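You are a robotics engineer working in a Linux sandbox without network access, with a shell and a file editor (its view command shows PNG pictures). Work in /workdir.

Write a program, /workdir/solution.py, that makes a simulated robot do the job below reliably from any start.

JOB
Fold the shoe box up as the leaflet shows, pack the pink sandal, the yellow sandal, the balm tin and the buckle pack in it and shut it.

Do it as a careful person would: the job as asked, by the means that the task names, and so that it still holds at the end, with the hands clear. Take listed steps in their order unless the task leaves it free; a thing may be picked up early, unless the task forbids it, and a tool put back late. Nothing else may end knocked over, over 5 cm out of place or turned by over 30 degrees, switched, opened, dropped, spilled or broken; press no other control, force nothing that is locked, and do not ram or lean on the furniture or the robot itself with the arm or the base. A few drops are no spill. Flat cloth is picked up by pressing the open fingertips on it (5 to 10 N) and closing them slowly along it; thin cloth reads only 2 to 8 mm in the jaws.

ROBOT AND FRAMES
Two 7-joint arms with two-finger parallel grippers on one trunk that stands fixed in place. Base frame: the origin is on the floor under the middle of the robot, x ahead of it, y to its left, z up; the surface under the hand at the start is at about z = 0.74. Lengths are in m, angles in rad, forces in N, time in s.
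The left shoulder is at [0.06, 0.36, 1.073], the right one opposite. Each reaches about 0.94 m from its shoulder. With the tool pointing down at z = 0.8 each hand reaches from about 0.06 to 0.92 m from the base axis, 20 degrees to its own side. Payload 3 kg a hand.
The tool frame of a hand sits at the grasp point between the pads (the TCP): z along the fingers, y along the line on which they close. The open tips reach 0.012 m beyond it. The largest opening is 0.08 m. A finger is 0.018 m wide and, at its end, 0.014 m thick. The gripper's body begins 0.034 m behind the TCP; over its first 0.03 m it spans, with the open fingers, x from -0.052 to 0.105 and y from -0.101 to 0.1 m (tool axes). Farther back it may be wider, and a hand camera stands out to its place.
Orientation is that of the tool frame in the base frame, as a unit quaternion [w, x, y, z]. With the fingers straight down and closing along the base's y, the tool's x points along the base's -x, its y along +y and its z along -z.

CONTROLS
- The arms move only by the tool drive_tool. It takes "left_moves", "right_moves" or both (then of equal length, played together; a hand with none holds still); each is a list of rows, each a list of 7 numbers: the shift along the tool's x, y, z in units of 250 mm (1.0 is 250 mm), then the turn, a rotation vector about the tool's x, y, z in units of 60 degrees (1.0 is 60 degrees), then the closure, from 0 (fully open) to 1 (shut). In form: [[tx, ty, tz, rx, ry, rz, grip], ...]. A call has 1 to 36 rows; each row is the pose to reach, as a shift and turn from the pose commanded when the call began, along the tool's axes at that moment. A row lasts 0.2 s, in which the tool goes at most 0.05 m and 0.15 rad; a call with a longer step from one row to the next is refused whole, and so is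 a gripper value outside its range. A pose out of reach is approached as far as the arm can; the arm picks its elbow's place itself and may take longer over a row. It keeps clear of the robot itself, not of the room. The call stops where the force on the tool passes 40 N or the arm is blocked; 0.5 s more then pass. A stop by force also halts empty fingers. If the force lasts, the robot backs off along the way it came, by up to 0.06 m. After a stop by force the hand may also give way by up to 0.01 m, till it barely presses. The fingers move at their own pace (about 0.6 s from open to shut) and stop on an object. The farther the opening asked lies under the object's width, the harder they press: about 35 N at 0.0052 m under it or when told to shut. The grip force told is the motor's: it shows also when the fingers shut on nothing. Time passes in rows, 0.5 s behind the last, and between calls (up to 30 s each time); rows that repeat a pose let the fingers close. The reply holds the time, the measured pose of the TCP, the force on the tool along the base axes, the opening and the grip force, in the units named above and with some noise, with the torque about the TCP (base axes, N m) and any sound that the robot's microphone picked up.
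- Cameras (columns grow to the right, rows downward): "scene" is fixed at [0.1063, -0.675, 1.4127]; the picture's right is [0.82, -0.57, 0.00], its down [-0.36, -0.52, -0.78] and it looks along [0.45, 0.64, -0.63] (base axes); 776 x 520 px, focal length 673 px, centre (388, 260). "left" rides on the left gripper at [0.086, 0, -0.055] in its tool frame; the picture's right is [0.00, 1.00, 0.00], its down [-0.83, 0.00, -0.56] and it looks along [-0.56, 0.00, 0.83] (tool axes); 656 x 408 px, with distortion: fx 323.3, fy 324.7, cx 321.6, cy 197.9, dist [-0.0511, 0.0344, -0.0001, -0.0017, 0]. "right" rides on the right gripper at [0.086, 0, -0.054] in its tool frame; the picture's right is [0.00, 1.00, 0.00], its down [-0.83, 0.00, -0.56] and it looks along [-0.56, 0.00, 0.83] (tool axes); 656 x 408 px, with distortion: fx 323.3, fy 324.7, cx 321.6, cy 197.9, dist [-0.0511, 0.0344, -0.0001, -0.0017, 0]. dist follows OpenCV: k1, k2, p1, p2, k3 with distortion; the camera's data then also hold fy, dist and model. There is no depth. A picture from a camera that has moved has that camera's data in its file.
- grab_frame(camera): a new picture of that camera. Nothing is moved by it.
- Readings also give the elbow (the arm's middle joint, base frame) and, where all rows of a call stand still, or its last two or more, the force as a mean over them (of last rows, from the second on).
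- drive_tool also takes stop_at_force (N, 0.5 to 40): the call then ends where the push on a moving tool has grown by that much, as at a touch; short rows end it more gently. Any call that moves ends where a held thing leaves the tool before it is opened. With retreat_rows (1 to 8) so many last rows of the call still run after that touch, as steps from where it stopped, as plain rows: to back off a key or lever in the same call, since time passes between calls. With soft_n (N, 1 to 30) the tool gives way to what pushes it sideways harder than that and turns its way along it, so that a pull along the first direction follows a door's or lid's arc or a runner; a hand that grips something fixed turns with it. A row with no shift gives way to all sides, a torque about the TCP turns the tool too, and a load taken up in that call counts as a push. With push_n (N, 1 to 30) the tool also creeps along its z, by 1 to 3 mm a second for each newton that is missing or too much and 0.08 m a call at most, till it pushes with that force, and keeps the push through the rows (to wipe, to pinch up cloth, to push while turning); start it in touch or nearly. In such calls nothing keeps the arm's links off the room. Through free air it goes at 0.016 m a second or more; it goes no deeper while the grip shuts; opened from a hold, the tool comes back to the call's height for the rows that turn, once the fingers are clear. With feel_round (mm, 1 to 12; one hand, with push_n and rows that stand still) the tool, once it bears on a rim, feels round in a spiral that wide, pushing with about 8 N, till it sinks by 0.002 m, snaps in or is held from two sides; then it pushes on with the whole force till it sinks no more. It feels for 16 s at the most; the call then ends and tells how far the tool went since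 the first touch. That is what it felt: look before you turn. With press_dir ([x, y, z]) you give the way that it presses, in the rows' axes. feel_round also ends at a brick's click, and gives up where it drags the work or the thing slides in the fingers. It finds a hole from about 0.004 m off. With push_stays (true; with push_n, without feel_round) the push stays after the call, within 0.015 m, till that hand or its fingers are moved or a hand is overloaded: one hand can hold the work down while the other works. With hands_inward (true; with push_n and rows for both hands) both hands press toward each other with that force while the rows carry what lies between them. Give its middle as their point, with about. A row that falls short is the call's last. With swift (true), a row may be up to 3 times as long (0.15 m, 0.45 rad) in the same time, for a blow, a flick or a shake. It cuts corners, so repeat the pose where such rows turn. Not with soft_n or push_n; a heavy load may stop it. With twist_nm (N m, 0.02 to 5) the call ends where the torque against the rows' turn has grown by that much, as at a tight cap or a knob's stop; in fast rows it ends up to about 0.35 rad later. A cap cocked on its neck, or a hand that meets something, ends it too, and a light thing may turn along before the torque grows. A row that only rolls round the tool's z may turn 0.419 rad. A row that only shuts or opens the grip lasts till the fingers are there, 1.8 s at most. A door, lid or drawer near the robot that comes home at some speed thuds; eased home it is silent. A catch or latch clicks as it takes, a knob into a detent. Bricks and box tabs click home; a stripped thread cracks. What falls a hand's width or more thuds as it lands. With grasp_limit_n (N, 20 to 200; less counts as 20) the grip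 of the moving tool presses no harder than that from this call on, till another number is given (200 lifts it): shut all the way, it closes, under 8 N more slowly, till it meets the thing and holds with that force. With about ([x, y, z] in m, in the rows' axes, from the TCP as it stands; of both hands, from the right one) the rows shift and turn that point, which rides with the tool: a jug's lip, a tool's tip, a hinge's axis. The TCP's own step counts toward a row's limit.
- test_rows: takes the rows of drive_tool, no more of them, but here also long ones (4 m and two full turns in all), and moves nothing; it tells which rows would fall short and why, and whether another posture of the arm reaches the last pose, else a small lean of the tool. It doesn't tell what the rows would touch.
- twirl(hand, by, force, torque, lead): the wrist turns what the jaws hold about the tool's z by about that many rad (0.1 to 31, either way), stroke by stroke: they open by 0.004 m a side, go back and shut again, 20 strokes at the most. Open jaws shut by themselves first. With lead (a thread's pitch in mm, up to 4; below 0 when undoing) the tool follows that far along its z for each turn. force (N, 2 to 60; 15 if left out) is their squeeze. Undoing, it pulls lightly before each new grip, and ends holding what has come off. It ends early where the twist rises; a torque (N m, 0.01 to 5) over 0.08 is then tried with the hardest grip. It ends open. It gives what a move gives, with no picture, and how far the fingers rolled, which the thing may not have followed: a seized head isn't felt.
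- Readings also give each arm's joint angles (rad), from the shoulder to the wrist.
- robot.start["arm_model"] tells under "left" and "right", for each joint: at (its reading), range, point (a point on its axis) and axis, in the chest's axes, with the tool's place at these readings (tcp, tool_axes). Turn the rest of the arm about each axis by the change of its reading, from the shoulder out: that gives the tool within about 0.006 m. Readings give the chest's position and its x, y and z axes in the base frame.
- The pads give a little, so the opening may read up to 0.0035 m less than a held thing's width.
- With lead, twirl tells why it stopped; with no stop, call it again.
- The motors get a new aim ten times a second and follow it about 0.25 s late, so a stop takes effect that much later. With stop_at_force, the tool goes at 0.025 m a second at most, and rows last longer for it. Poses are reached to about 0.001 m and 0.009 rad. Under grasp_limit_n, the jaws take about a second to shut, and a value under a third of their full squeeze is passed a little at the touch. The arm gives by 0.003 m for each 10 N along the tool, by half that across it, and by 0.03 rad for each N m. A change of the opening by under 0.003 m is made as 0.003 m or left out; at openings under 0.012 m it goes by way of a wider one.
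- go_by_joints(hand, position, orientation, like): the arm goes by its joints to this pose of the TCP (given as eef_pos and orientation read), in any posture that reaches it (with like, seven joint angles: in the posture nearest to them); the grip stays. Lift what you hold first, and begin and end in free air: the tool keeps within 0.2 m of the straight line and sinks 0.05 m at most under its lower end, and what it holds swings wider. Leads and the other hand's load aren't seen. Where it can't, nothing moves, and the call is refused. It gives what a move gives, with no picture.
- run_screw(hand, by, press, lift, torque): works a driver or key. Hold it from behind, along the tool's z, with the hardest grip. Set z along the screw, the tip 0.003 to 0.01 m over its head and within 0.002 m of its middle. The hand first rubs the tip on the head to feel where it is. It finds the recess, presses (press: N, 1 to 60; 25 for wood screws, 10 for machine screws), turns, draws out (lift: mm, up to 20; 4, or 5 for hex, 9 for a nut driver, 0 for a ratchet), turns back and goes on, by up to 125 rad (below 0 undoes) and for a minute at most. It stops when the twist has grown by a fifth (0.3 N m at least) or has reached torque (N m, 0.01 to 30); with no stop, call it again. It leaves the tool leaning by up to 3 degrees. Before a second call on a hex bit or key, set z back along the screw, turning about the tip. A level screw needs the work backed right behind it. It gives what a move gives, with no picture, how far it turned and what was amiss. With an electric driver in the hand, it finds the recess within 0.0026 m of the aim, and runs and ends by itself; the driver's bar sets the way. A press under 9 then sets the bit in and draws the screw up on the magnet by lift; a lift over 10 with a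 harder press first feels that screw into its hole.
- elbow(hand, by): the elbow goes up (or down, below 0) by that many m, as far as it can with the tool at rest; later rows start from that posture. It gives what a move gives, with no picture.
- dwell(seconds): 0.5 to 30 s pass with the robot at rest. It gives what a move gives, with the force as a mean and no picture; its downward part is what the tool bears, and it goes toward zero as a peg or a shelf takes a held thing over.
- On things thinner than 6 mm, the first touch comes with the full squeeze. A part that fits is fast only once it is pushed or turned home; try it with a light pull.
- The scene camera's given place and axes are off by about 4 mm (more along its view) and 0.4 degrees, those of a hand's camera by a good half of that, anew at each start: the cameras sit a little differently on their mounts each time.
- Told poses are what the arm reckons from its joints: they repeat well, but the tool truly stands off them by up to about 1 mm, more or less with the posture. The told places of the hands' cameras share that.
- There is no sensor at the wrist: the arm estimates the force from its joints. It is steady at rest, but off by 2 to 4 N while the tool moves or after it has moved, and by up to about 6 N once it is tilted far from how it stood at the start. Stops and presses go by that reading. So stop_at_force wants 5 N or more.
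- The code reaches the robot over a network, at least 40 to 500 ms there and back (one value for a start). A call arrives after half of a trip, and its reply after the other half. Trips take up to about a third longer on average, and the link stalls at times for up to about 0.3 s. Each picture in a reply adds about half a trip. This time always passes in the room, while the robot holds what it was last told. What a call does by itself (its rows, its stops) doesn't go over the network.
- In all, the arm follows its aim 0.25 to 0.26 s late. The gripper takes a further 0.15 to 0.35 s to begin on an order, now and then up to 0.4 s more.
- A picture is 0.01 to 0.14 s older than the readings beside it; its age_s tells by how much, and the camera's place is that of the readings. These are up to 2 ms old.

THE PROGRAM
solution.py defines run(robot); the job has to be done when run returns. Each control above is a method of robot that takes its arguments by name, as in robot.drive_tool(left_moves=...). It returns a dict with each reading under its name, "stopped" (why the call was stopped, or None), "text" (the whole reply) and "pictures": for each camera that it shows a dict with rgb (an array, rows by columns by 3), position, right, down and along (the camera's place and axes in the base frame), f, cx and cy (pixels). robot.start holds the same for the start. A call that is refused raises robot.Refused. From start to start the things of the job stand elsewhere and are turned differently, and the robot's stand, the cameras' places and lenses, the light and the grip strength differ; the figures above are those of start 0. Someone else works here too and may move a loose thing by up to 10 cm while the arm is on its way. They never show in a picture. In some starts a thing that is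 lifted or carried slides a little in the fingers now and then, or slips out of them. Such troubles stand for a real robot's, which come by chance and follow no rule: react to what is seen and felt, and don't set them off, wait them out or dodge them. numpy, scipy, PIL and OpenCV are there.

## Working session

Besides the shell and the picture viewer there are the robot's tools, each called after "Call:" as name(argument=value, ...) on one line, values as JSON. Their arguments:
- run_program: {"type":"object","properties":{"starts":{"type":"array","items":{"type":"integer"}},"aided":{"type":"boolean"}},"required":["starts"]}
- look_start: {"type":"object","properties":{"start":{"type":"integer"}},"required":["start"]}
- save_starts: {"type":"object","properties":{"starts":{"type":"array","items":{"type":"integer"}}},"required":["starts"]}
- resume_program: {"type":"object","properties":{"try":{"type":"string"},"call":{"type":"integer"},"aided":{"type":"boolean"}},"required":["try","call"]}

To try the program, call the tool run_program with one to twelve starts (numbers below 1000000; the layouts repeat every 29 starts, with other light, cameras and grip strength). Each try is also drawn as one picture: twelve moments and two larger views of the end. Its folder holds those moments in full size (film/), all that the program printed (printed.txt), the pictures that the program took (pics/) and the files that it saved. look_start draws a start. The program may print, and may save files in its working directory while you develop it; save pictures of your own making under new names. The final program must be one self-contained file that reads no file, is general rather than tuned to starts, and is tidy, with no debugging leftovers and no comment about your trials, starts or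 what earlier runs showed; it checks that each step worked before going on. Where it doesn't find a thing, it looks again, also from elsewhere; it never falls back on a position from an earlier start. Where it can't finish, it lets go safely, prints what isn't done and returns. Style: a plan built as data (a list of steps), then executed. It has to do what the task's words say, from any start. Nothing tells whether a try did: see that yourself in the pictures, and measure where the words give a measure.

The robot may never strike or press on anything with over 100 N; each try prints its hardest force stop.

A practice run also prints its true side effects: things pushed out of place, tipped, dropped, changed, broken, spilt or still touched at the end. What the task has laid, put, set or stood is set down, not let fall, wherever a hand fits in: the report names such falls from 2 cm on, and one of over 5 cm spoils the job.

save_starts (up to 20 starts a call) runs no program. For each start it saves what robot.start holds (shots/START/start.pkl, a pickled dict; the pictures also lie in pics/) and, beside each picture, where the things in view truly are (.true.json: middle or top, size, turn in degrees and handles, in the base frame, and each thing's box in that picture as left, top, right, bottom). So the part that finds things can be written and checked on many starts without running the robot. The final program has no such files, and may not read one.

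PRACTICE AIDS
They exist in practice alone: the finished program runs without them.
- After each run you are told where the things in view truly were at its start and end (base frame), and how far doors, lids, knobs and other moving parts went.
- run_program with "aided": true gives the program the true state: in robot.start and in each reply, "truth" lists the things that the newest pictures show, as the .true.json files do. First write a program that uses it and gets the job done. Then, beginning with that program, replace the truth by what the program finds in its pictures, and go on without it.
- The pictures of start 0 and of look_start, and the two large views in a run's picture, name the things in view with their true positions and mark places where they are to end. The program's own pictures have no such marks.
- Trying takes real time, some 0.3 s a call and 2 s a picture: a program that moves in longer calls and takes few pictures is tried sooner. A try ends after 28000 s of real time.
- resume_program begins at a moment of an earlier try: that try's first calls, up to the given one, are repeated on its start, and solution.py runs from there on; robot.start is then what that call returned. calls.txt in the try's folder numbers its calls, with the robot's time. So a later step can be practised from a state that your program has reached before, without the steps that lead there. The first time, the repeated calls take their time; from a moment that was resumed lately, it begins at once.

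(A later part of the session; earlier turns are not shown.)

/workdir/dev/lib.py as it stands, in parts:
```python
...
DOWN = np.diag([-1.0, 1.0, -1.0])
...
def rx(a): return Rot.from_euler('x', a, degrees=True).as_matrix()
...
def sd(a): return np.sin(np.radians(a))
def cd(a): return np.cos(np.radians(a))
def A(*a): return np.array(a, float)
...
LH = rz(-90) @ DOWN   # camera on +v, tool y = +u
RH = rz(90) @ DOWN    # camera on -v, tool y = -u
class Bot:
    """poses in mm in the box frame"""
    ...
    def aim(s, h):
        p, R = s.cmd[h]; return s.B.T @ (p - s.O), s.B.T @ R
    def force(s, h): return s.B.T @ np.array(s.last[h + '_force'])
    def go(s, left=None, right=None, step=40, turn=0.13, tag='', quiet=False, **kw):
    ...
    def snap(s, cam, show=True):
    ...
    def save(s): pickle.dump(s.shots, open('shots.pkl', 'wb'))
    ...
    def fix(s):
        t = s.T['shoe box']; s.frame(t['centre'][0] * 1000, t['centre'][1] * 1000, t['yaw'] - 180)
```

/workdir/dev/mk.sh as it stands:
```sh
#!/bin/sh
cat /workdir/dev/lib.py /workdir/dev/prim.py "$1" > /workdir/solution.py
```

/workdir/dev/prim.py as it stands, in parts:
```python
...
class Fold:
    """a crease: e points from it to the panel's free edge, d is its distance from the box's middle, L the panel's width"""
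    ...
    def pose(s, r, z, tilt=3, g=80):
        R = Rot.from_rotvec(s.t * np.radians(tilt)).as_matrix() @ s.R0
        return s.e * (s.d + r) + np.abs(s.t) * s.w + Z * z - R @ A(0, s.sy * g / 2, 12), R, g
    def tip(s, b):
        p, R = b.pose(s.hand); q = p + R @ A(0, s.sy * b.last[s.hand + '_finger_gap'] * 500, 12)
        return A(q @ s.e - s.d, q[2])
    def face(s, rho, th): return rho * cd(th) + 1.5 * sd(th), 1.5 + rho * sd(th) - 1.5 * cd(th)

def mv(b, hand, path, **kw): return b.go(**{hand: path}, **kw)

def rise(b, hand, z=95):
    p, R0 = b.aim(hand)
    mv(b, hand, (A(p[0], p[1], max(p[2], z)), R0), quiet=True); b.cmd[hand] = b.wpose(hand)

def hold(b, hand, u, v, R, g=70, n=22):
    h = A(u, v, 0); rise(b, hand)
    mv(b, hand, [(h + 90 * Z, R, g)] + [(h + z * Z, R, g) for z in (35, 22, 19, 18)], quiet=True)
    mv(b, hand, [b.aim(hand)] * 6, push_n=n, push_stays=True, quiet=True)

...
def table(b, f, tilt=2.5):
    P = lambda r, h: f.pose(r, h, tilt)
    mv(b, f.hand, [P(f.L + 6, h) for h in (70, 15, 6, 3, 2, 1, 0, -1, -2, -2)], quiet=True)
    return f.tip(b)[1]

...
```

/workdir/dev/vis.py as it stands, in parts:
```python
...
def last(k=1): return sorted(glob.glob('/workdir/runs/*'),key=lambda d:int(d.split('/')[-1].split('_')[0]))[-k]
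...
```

View /workdir/tmp/a.png

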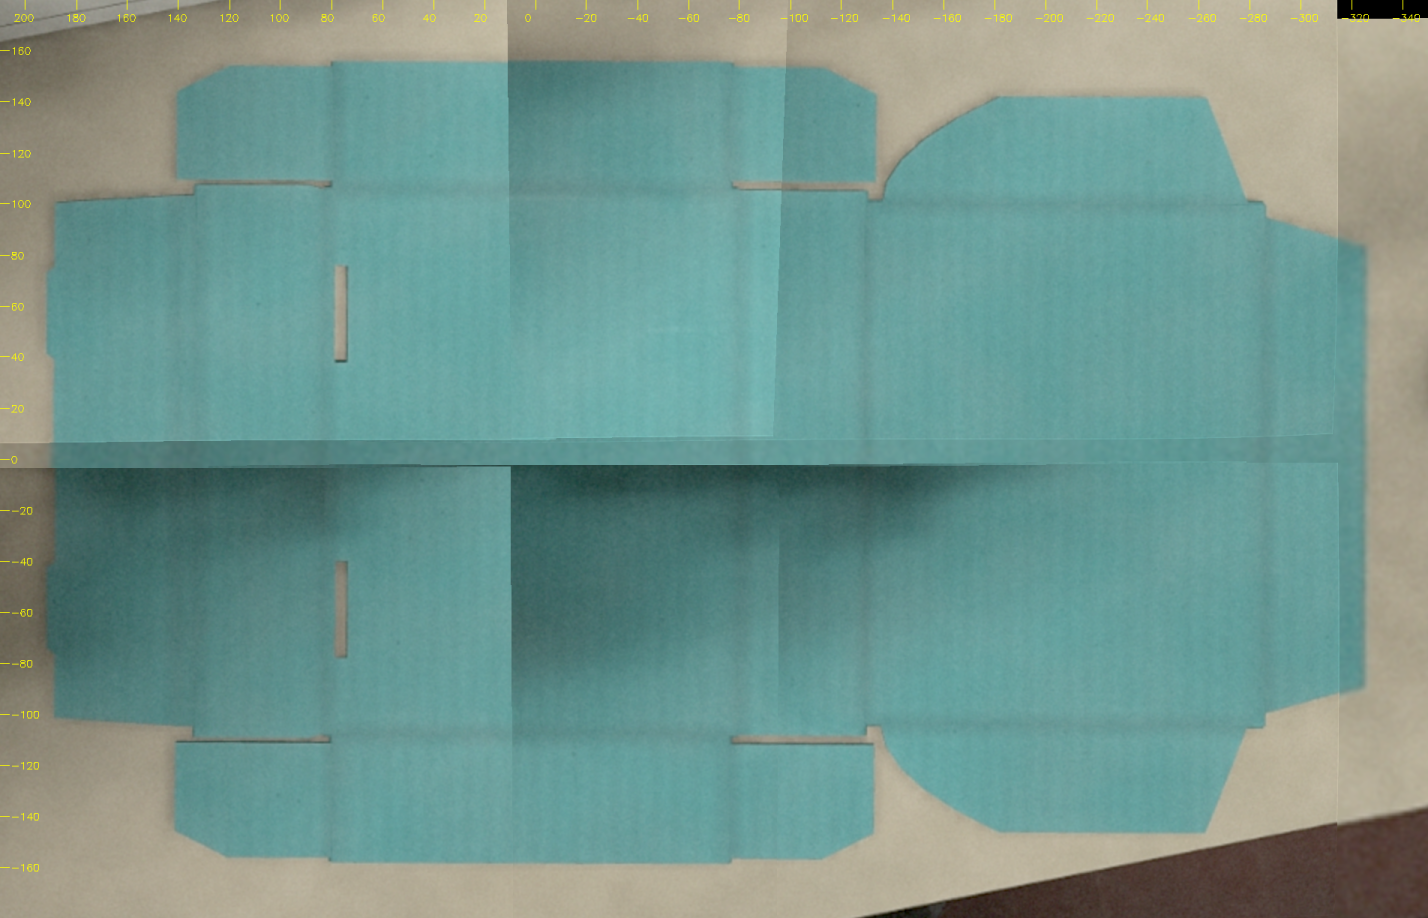

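```bash
cd /workdir; cat >> dev/prim.py <<'E'

def pinned(f, r, z, zp=4.6):
    """the pad's tip at (r, z), the other finger just over the card"""
    t = np.degrees(np.arcsin((zp - z) / (80 if z < zp else 94)))
    return f.pose(r, z, min(t, 2.5))

def stroke1(b, f, to=26, d=9, more=2, rest=8, pin=True):
    L = f.L; z0 = table(b, f)
    P = (lambda r, h: pinned(f, r, h + z0, 4 + z0)) if pin else (lambda r, h: f.pose(r, h + z0, 2.5))
    mv(b, f.hand, [f.pose(L + r, z0 - .8 - 1.2 * np.clip(-r / d * 1.3, 0, 1), 2.5) for r in np.r_[5, 3:-d - .1:-1]], quiet=True)
    t = f'  z0 {z0:.1f} d{d} {(f.tip(b) - [L, z0]).round(1)} F{b.force(f.hand) @ f.e:.0f}'
    n = int(L * sd(to) / 6) + 1
    mv(b, f.hand, [P(L * cd(a) - d - more * min(1, a / 8), L * sd(a)) for a in np.r_[.4, 1:n + .1] / n * to], quiet=True)
    print(t, 'lifted', f.tip(b).round(1), f'F{b.force(f.hand) @ f.e:.0f}'); b.snap(f.hand)
    mv(b, f.hand, [P(L * cd(a) - d * .8, L * sd(a)) for a in np.linspace(to, rest, 5)[1:]] + [P(L - d / 3, L * sd(rest)), P(L + 7, L * sd(rest))], quiet=True)
    b.snap(f.hand)
    return z0

def stroke2(b, f, z0, to=160, ov=6, squeeze=6, wait=10):
    L = f.L; path = [f.pose(L + r, z0 + z, 2.5) for r, z in ((6, 2), (4, .5), (2, 0), (0, 0), (-2, 0), (-4, 0))]
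    def at(a):
        if a <= 100:
            r, z = f.face(L, a); o = ov + 3 * np.clip((a - 50) / 30, 0, 1)
            z = max(z - o, z0); t = np.degrees(np.arcsin((4 + z0 - z) / 94))
            return pinned(f, r - o * sd(t) - squeeze * np.clip((65 - a) / 35, 0, 1), z, 4 + z0)
        return pinned(f, *f.face(L - ov - 3, a), 4 + z0)
    path += [at(a) for a in np.arange(10, 101, 6)] + [at(a) for a in np.linspace(108, to, 8)]
    mv(b, f.hand, path, tag='over'); b.r.dwell(seconds=wait); b.snap(f.hand)
    mv(b, f.hand, [f.pose(*f.face(L - ov - 3, a), -5) for a in np.linspace(to - 15, 75, 6)] + [f.pose(20, 70)], quiet=True); b.snap(f.hand)
E
cat > dev/e15.py <<'E'
def run(robot):
    b = Bot(robot); b.snap('left', False); b.fix()
    rise(b, 'right'); b.go(left=(A(0, 60, 150), LH, 80), right=(A(0, -295, 120), RH, 70), quiet=True)
    for s in (-1, 1):
        hold(b, 'right', 0, -297, rx(14) @ RH); b.go(left=(A(s * 100, -190, 110), LH), quiet=True); b.snap('left', False); b.fix()
        f = Fold('left', LH, (s, 0), 102, -197, 42)
        z0 = stroke1(b, f); b.fix()
        stroke2(b, f, z0)
    rise(b, 'right'); b.go(left=(A(0, 78, 120), DOWN, 40), right=(A(0, -300, 130), DOWN, 80), quiet=True)
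    b.snap('right', False); b.fix()
    b.go(left=[(A(0, 78, 100), DOWN, 40), (A(0, 78, 30), DOWN, 40), (A(0, 78, 30), DOWN, 0)], tag='grasp')
    b.snap('right', False); b.fix()
    f = Fold('right', DOWN, (0, -1), 283.7, 0, 41.3)
    z0 = stroke1(b, f, d=15); b.fix()
    stroke2(b, f, z0, squeeze=10)
    b.snap('scene')
    b.save()
E
dev/mk.sh dev/e15.py
```

```text
(no output)
```

Call:
resume_program(try="045_start16", call=130, aided=true)

```text
start 16: the program crashed; ended at 251 s after 14 calls; force stops 0; side effects: bx box flap is still touched; picture: runs/047_start16/film.png
truly, at the start (base frame, m): shoe box middle [0.522, 0.097, 0.741], turned -175.0 degrees; pink sandal middle [0.419, 0.385, 0.76], turned 167.0 degrees; shoe box inside top [0.522, 0.096, 0.743], turned -175.0 degrees; yellow sandal middle [0.414, -0.405, 0.76], turned -136.0 degrees; balm tin middle [0.75, 0.258, 0.75], turned -134.0 degrees; buckle pack middle [0.554, -0.323, 0.751], turned -135.0 degrees; shoe box inner wall middle [0.509, 0.258, 0.741], turned to -0.0 degrees (shut 90.0, open 0.0); shoe box wall top middle [0.511, 0.231, 0.741], turned to -0.0 degrees (shut 90.0, open 0.0); shoe box front wall middle [0.513, 0.203, 0.741], turned to -0.0 degrees (shut 90.0, open 0.0); shoe box lid flap middle [0.548, -0.206, 0.741], turned to 0.0 degrees (shut 90.0, open 0.0); shoe box right front ear middle [0.383, 0.193, 0.741], turned to -0.0 degrees (shut 90.0, open 0.0); shoe box lid middle [0.54, -0.109, 0.741], turned to 0.0 degrees (shut 90.0, open 0.0); shoe box left front ear middle [0.644, 0.215, 0.741], turned to -0.0 degrees (shut 90.0, open 0.0); shoe box left lid wing middle [0.66, -0.102, 0.741], turned to 0.0 degrees (shut 90.0, open 0.0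); shoe box right side middle [0.392, 0.086, 0.741], turned to 0.0 degrees (shut 90.0, open 0.0); shoe box right lid wing middle [0.42, -0.123, 0.741], turned to 0.0 degrees (shut 90.0, open 0.0)
truly, at the end (base frame, m): shoe box middle [0.528, 0.105, 0.742], turned -175.0 degrees; pink sandal middle [0.419, 0.385, 0.76], turned 167.0 degrees; yellow sandal middle [0.414, -0.405, 0.76], turned -136.0 degrees; buckle pack middle [0.554, -0.323, 0.751], turned -135.0 degrees; shoe box lid flap middle [0.556, -0.197, 0.741], turned to -0.0 degrees (shut 90.0, open 0.0); shoe box lid middle [0.547, -0.101, 0.741], turned to -0.0 degrees (shut 90.0, open 0.0); shoe box right lid wing middle [0.427, -0.116, 0.742], turned to 0.1 degrees (shut 90.0, open 0.0); shoe box left lid wing middle [0.668, -0.093, 0.742], turned to 0.1 degrees (shut 90.0, open 0.0); shoe box back wall middle [0.538, -0.001, 0.742], turned to -0.0 degrees (shut 90.0, open 0.0); box leaflet middle [0.835, -0.062, 0.873], turned -88.0 degrees; guide pin middle [0.577, -0.565, 0.782], turned -90.0 degrees; lock pin middle [0.535, -0.565, 0.774], turned -90.0 degrees; guide pin middle [0.617, -0.565, 0.782], turned -90.0 degrees; lock pin middle [0.489, -0.565, 0.774], turned -90.0 degrees; pouring bush middle [0.443, -0.565, 0.779], turned -90.0 degrees
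truly, parts that move: shoe box inner wall turns from 90 (shut) to 0 (open) degrees: -0 at the start, -0 to 94.7 on the way, 94.7 at the end; shoe box wall top turns from 90 (shut) to 0 (open) degrees: -0 at the start, -0 to 84.4 on the way, 84.4 at the end; shoe box front wall turns from 90 (shut) to 0 (open) degrees: -0 at the start, -0 to 89.4 on the way, 89.4 at the end; shoe box lid flap turns from 90 (shut) to 0 (open) degrees: 0 at the start, 0 to 0 on the way, -0 at the end; shoe box right front ear turns from 90 (shut) to 0 (open) degrees: -0 at the start, -0 to -0 on the way, -0 at the end; shoe box lid turns from 90 (shut) to 0 (open) degrees: 0 at the start, 0 to 0 on the way, -0 at the end; shoe box left front ear turns from 90 (shut) to 0 (open) degrees: -0 at the start, -0 to -0 on the way, -0 at the end; shoe box left lid wing turns from 90 (shut) to 0 (open) degrees: 0 at the start, 0 to 0.1 on the way, 0.1 at the end
short by 0.025 m and 0.017 rad)
  z0 101.1 d9 [-11.4   0. ] F1 lifted [ 30.6 101.1] F1
12   [left] box [0. 0. 2.] yaw -175.0 tilt 0 rbe=86.8 lbe=88.8
   ! left hand out of reach, approached as far as the arm can: row 1 (row 1: the arm would meet the other arm; short by 0.027 m and 0.122 rad)
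14   [left] box [0. 0. 2.] yaw -175.0 tilt 0 rbe=86.8 lbe=88.8
solution.py:180: RuntimeWarning: invalid value encountered in arcsin
  t = np.degrees(np.arcsin((zp - z) / (80 if z < zp else 94)))
  r = _umath_linalg.det(a, signature=signature)
Traceback (most recent call last):
  File "solution.py", line 213, in run
    stroke2(b, f, z0)
    ~~~~~~~^^^^^^^^^^
  File "solution.py", line 204, in stroke2
    mv(b, f.hand, path, tag='over'); b.r.dwell(seconds=wait); b.snap(f.hand)
    ~~^^^^^^^^^^^^^^^^^^^^^^^^^^^^^
  File "solution.py", line 103, in mv
    def mv(b, hand, path, **kw): return b.go(**{hand: path}, **kw)
                                        ~~~~^^^^^^^^^^^^^^^^^^^^^^
  File "solution.py", line 42, in go
    n = max(int(max(np.linalg.norm(nxt[h][0] - cur[h][0]) / step, Rot.from_matrix(cur[h][1].T @ nxt[h][1]).magnitude() / turn) - 1e-6) + 1 for h in paths)
  File "solution.py", line 42, in <genexpr>
    n = max(int(max(np.linalg.norm(nxt[h][0] - cur[h][0]) / step, Rot.from_matrix(cur[h][1].T @ nxt[h][1]).magnitude() / turn) - 1e-6) + 1 for h in paths)
                                                                  ~~~~~~~~~~~~~~~^^^^^^^^^^^^^^^^^^^^^^^^^
  File "scipy/spatial/transform/_rotation.pyx", line 1159, in scipy.spatial.transform._rotation.Rotation.from_matrix
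numpy.linalg.LinAlgError: SVD did not converge
```

```bash
cd /workdir; cat > dev/e16.py <<'E'
def run(robot):
    b = Bot(robot); b.snap('left', False); b.fix()
    rise(b, 'right'); b.go(left=(A(0, 200, 200), LH, 80), right=(A(0, -220, 120), RH, 80), quiet=True)
    for s, tilt, P in ((-1, 1, 30), (1, 0, 30)):
        b.snap('right', False); b.fix()
        f = Fold('right', RH, (s, 0), 102, -220, 42)
        mv(b, 'right', [f.pose(43.5, h, tilt) for h in (70, 15, 7, 4, 3, 2)], quiet=True)
        mv(b, 'right', [b.aim('right')] * 10, push_n=P, tag='press'); print(f.tip(b))
        p, R = b.aim('right')
        mv(b, 'right', [(p, R, 0)] * 8, push_n=P, grasp_limit_n=20, tag='shut'); print(f.tip(b), b.last['right_gripper_force']); b.snap('right')
        gap = b.last['right_finger_gap'] * 1000
        if gap > 60:
            for dt in (3, 4, 4, 4):
                p, R = b.aim('right'); c = p + R @ A(0, -f.sy * (gap / 2 + 10), 12); Q = Rot.from_rotvec(-f.t * np.radians(dt)).as_matrix()
                mv(b, 'right', [(c + Q @ (p - c), Q @ R, 0)] * 2, push_n=P, tag='turn'); print(f.tip(b)); b.snap('right')
        mv(b, 'right', [b.aim('right') + (80,)] * 2, quiet=True); rise(b, 'right')
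    b.save()
E
dev/mk.sh dev/e16.py
```

```text
(no output)
```

Call:
resume_program(try="045_start16", call=130, aided=true)

```text
start 16: the program ran to its end; ended at 283 s after 33 calls; force stops 2, the hardest at 40 N; side effects: none; picture: runs/048_start16/film.png
truly, at the start (base frame, m): shoe box middle [0.522, 0.097, 0.741], turned -175.0 degrees; pink sandal middle [0.419, 0.385, 0.76], turned 167.0 degrees; shoe box inside top [0.522, 0.096, 0.743], turned -175.0 degrees; yellow sandal middle [0.414, -0.405, 0.76], turned -136.0 degrees; balm tin middle [0.75, 0.258, 0.75], turned -134.0 degrees; buckle pack middle [0.554, -0.323, 0.751], turned -135.0 degrees; shoe box inner wall middle [0.509, 0.258, 0.741], turned to -0.0 degrees (shut 90.0, open 0.0); shoe box wall top middle [0.511, 0.231, 0.741], turned to -0.0 degrees (shut 90.0, open 0.0); shoe box front wall middle [0.513, 0.203, 0.741], turned to -0.0 degrees (shut 90.0, open 0.0); shoe box lid flap middle [0.548, -0.206, 0.741], turned to 0.0 degrees (shut 90.0, open 0.0); shoe box right front ear middle [0.383, 0.193, 0.741], turned to -0.0 degrees (shut 90.0, open 0.0); shoe box lid middle [0.54, -0.109, 0.741], turned to 0.0 degrees (shut 90.0, open 0.0); shoe box left front ear middle [0.644, 0.215, 0.741], turned to -0.0 degrees (shut 90.0, open 0.0); shoe box left lid wing middle [0.66, -0.102, 0.741], turned to 0.0 degrees (shut 90.0, open 0.0); shoe box right side middle [0.392, 0.086, 0.741], turned to 0.0 degrees (shut 90.0, open 0.0); shoe box right lid wing middle [0.42, -0.123, 0.741], turned to 0.0 degrees (shut 90.0, open 0.0)
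truly, at the end (base frame, m): shoe box middle [0.528, 0.112, 0.742], turned -174.0 degrees; pink sandal middle [0.419, 0.385, 0.76], turned 167.0 degrees; shoe box inside top [0.528, 0.11, 0.743], turned -174.0 degrees; yellow sandal middle [0.414, -0.405, 0.76], turned -136.0 degrees; balm tin middle [0.75, 0.258, 0.75], turned -134.0 degrees; buckle pack middle [0.554, -0.323, 0.751], turned -135.0 degrees; shoe box left lid wing middle [0.668, -0.086, 0.742], turned to 0.1 degrees (shut 90.0, open 0.0); shoe box lid middle [0.548, -0.095, 0.741], turned to 0.0 degrees (shut 90.0, open 0.0); shoe box left back ear middle [0.614, 0.041, 0.766], turned to 88.7 degrees (shut 90.0, open 0.0); box leaflet middle [0.839, -0.062, 0.873], turned -88.0 degrees; shoe box lid flap middle [0.557, -0.191, 0.742], turned to 0.1 degrees (shut 90.0, open 0.0); shoe box back wall middle [0.538, 0.006, 0.742], turned to -0.0 degrees (shut 90.0, open 0.0); shoe box wall top middle [0.52, 0.19, 0.791], turned to 84.4 degrees (shut 90.0, open 0.0); shoe box front wall middle [0.52, 0.193, 0.766], turned to 89.4 degrees (shut 90.0, open 0.0); shoe box inner wall middle [0.52, 0.186, 0.767], turned to 94.7 degrees (shut 90.0, open 0.0); shoe box left side middle [0.634, 0.122, 0.766], turned to 90.1 degrees (shut 90.0, open 0.0)
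truly, parts that move: shoe box inner wall turns from 90 (shut) to 0 (open) degrees: -0 at the start, -0 to 94.7 on the way, 94.7 at the end; shoe box wall top turns from 90 (shut) to 0 (open) degrees: -0 at the start, -0 to 84.4 on the way, 84.4 at the end; shoe box front wall turns from 90 (shut) to 0 (open) degrees: -0 at the start, -0 to 89.4 on the way, 89.4 at the end; shoe box lid flap turns from 90 (shut) to 0 (open) degrees: 0 at the start, 0 to 0.1 on the way, 0.1 at the end; shoe box right front ear turns from 90 (shut) to 0 (open) degrees: -0 at the start, -0 to -0 on the way, -0 at the end; shoe box lid turns from 90 (shut) to 0 (open) degrees: 0 at the start, 0 to 0.1 on the way, 0 at the end; shoe box left front ear turns from 90 (shut) to 0 (open) degrees: -0 at the start, -0 to 89.6 on the way, 89.6 at the end; shoe box left lid wing turns from 90 (shut) to 0 (open) degrees: 0 at the start, 0 to 3.9 on the way, 0.1 at the end
369141  0.79249898] 16.1
8   [right] box [0. 1. 2.] yaw -175.0 tilt 0 rbe=86.8 wt=84.4 fw=89.4 iw=94.7 lbe=88.8
9 turn l z200.0 F[-0.6  1.  -1.2] | r [-104.  -219.4   14.5] e[0. 0. 0.] F[-12.2  -5.   29.5] g74.9
[39.48125122  2.55064901]
10   [right] box [0. 1. 2.] yaw -175.0 tilt 0 rlw=3 rbe=86.8 wt=84.4 fw=89.4 iw=94.7 lbe=88.8
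11 turn l z200.4 F[-0.6  1.1 -0.5] | r [-103.1 -219.4   17. ] e[0. 0. 0.] F[-11.9  -5.6  31.7] g74.6
[39.05140819  7.18285665]
12   [right] box [1. 1. 2.] yaw -175.0 tilt 0 rlw=9.3 rbe=86.8 wt=84.4 fw=89.4 iw=94.7 lbe=88.8
   ! stopped in row 2 (right hand): the force on the tool passed its limit at 40 N (the readings are from after the stop); the commanded pose is now the measured one
13 turn l z199.7 F[-0.2  1.1 -1.1] | r [-100.7 -219.3   20.1] e[0. 0. 0.] F[-0.2  0.3  6. ] g79.9
[39.63382294 12.11049378]
14   [right] box [4. 1. 2.] yaw -174.0 tilt 0 rbe=86.8 wt=84.4 fw=89.4 iw=94.7 lbe=88.8
15 turn l z199.9 F[ 0.9  0.5 -1.3] | r [ -99.5 -219.2   21.8] e[0. 0. 0.] F[ 0.4 -2.2 -0.2] g46.5
[22.50269583 14.15649535]
16   [right] box [1. 1. 2.] yaw -175.0 tilt 0 rbe=86.8 wt=84.4 fw=89.4 iw=94.7 lbe=88.8
21 press l z200.3 F[-0.3 -1.  -1.1] | r [ 106.6 -219.4   14.4] e[0. 0. 0.] F[-13.   -2.5  29.4] g79.9
[44.48542217  2.34014359]
22 shut l z200.2 F[-0.4 -1.2 -1. ] | r [ 106.6 -218.9   13.9] e[0. 0. 0.] F[-8.  -1.7 25.6] g73.6
[41.20345858  1.27181076] 13.9
23   [right] box [ 1. -0.  2.] yaw -173.0 tilt 0 lbe=88.7 wt=84.4 fw=89.4 iw=94.7 ls=90.1
24 turn l z200.3 F[-0.3 -1.  -1.1] | r [ 106.3 -218.9   15.1] e[0. 0. 0.] F[-6.2 -1.6 29.2] g73.3
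[41.19648547  3.82668564]
25   [right] box [ 1. -0.  2.] yaw -173.0 tilt 0 llw=3.9 lbe=88.7 wt=84.4 fw=89.4 iw=94.7 ls=90.1
   ! stopped in row 2 (right hand): the force on the tool passed its limit at 40 N (the readings are from after the stop); the commanded pose is now the measured one
26 turn l z199.7 F[-1.1 -0.7 -1. ] | r [ 104.8 -218.2   18.6] e[0. 0. 0.] F[ 0.8 -1.3  3.3] g66.3
[36.76020185  9.17227537]
27   [right] box [4. 1. 2.] yaw -173.0 tilt 0 lbe=88.7 wt=84.4 fw=89.4 iw=94.7 ls=90.1
28 turn l z199.6 F[-1.3 -0.6 -1.1] | r [ 102.  -218.5   19.7] e[0. 0. 0.] F[-0.2 -0.6 -0.4] g23.4
[13.4600817   9.66536879]
29   [right] box [12.  1.  2.] yaw -172.0 tilt 0 lbe=88.7 wt=84.4 fw=89.4 iw=94.7
30 turn l z199.7 F[-0.3 -0.7 -1.4] | r [ 103.7 -217.3   16.6] e[0. 0. 0.] F[-6.4 -1.3 13.3] g0.0
[4.38031564 4.90408674]
31   [right] box [13.  1.  2.] yaw -171.0 tilt 0 lbe=88.7 wt=84.4 fw=89.4 iw=94.7
```

```bash
cd /workdir; ls; cat dev/lib.py
```

```text
dev
pics
runs
shots
solution.py
start0
tmp
tools_montage.py
tools_truth.py
import numpy as np, cv2, pickle
np.set_printoptions(suppress=True)
from scipy.spatial.transform import Rotation as Rot

DOWN = np.diag([-1.0, 1.0, -1.0])
def rz(a): return Rot.from_euler('z', a, degrees=True).as_matrix()
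def ry(a): return Rot.from_euler('y', a, degrees=True).as_matrix()
def rx(a): return Rot.from_euler('x', a, degrees=True).as_matrix()
def q2m(q): return Rot.from_quat([q[1], q[2], q[3], q[0]]).as_matrix()
def sd(a): return np.sin(np.radians(a))
def cd(a): return np.cos(np.radians(a))
def A(*a): return np.array(a, float)
TABLE = 740.0
LH = rz(-90) @ DOWN   # camera on +v, tool y = +u
RH = rz(90) @ DOWN    # camera on -v, tool y = -u

class Bot:
    """poses in mm in the box frame"""
    def __init__(s, robot):
        s.r = robot; s.last = robot.start
        s.O = A(0, 0, TABLE); s.B = np.eye(3)
        s.cmd = {h: s.wpose(h) for h in ('left', 'right')}
        s.g = {h: s.last[h + '_finger_gap'] * 1000 for h in s.cmd}
        s.g = {h: 80 if g > 79 else 0 if g < 1 else g for h, g in s.g.items()}
        s.n = 0; s.T = {}; s.shots = []
    def frame(s, x, y, yaw): s.O = A(x, y, TABLE); s.B = rz(yaw)
    def wpose(s, h): return np.array(s.last[h + '_eef_pos']) * 1000, q2m(s.last[h + '_orientation'])
    def pose(s, h):
        p, R = s.wpose(h); return s.B.T @ (p - s.O), s.B.T @ R
    def aim(s, h):
        p, R = s.cmd[h]; return s.B.T @ (p - s.O), s.B.T @ R
    def force(s, h): return s.B.T @ np.array(s.last[h + '_force'])
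    def go(s, left=None, right=None, step=40, turn=0.13, tag='', quiet=False, **kw):
        paths = {h: (p if isinstance(p, list) else [p]) for h, p in (('left', left), ('right', right)) if p is not None}
        N = max(len(p) for p in paths.values())
        cur = {h: s.cmd[h] + (s.g[h],) for h in paths}; seq = {h: [] for h in paths}
        for i in range(N):
            nxt = {}
            for h, p in paths.items():
                w = p[min(i, len(p) - 1)]
                nxt[h] = (s.O + s.B @ np.array(w[0], float), s.B @ w[1], w[2] if len(w) > 2 else cur[h][2])
            n = max(int(max(np.linalg.norm(nxt[h][0] - cur[h][0]) / step, Rot.from_matrix(cur[h][1].T @ nxt[h][1]).magnitude() / turn) - 1e-6) + 1 for h in paths)
            for h in paths:
                a, b = cur[h], nxt[h]; w = Rot.from_matrix(a[1].T @ b[1]).as_rotvec()
                for k in range(1, n + 1):
                    t = k / n
                    seq[h].append((a[0] + t * (b[0] - a[0]), a[1] @ Rot.from_rotvec(w * t).as_matrix(), a[2] + t * (b[2] - a[2])))
            cur = nxt
        M = len(next(iter(seq.values())))
        for i in range(0, M, 36):
            args = {}
            for h in paths:
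                p0, R0 = s.cmd[h]
                args[h + '_moves'] = [[float(x) for x in list(R0.T @ (p - p0) / 250) + list(Rot.from_matrix(R0.T @ R).as_rotvec() / (np.pi / 3)) + [np.clip(1 - g / 80, 0, 1)]] for p, R, g in seq[h][i:i + 36]]
            s.last = s.r.drive_tool(**args, **kw); s.n += 1
            for h in paths:
                e = seq[h][i:i + 36][-1]; s.cmd[h] = e[:2]; s.g[h] = e[2]
                err = np.linalg.norm(s.wpose(h)[0] - e[0])
                if s.last['stopped'] or 'out of reach' in s.last['text'] or 'push_n' in kw or 'soft_n' in kw: s.cmd[h] = s.wpose(h)
            for ln in s.last['text'].split('\n'):
                if not ln.startswith(('left_', 'right_', 'chest', 'clock', 'stops so', 'truth')) and 'joints allow' not in ln and 'as much as was asked' not in ln: print('   !', ln[:330])
            with open('log.txt', 'a') as f: f.write(f'--- {s.n} {tag}\n' + s.last['text'] + '\n')
            if s.last['stopped'] or 'out of reach' in s.last['text']: break
        if not quiet:
            print(f'{s.n}', tag, ' | '.join(f"{h[0]} {np.round(s.pose(h)[0], 1)} e{np.round(s.pose(h)[0] - s.aim(h)[0], 1)} F{np.round(s.force(h), 1)} g{s.last[h + '_finger_gap'] * 1000:.1f}" if h in paths else f"{h[0]} z{s.pose(h)[0][2]:.1f} F{np.round(s.force(h), 1)}" for h in ('left', 'right')))
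        return s.last
    def snap(s, cam, show=True):
        r = s.r.grab_frame(camera=cam); s.n += 1
        s.shots.append(r['pictures'][cam])
        if 'truth' in r:
            T = r['truth']; T = T['things'] if isinstance(T, dict) else T
            o = []
            for t in T:
                s.T[t['name']] = t
                if t['name'] == 'shoe box':
                    c = s.B.T @ (np.array(t['centre']) * 1000 - s.O)
                    o.append(f"box {np.round(c)} yaw {t['yaw']} tilt {t['tilt']}")
                elif 'now' in t and abs(t['now']) > 0.4:
                    o.append(''.join(w[0] for w in t['name'].split()[2:]) + f"={t['now']:g}")
            if show: print(f'{s.n}   [{cam}]', ' '.join(o))
        return r['pictures'][cam]
    def save(s): pickle.dump(s.shots, open('shots.pkl', 'wb'))
    def here(s):
        T = s.r.start['truth']; T = T['things'] if isinstance(T, dict) else T
        t = [t for t in T if t['name'] == 'shoe box'][0]
        s.frame(t['centre'][0] * 1000, t['centre'][1] * 1000, t['yaw'] - 180)
    def fix(s):
        t = s.T['shoe box']; s.frame(t['centre'][0] * 1000, t['centre'][1] * 1000, t['yaw'] - 180)
```

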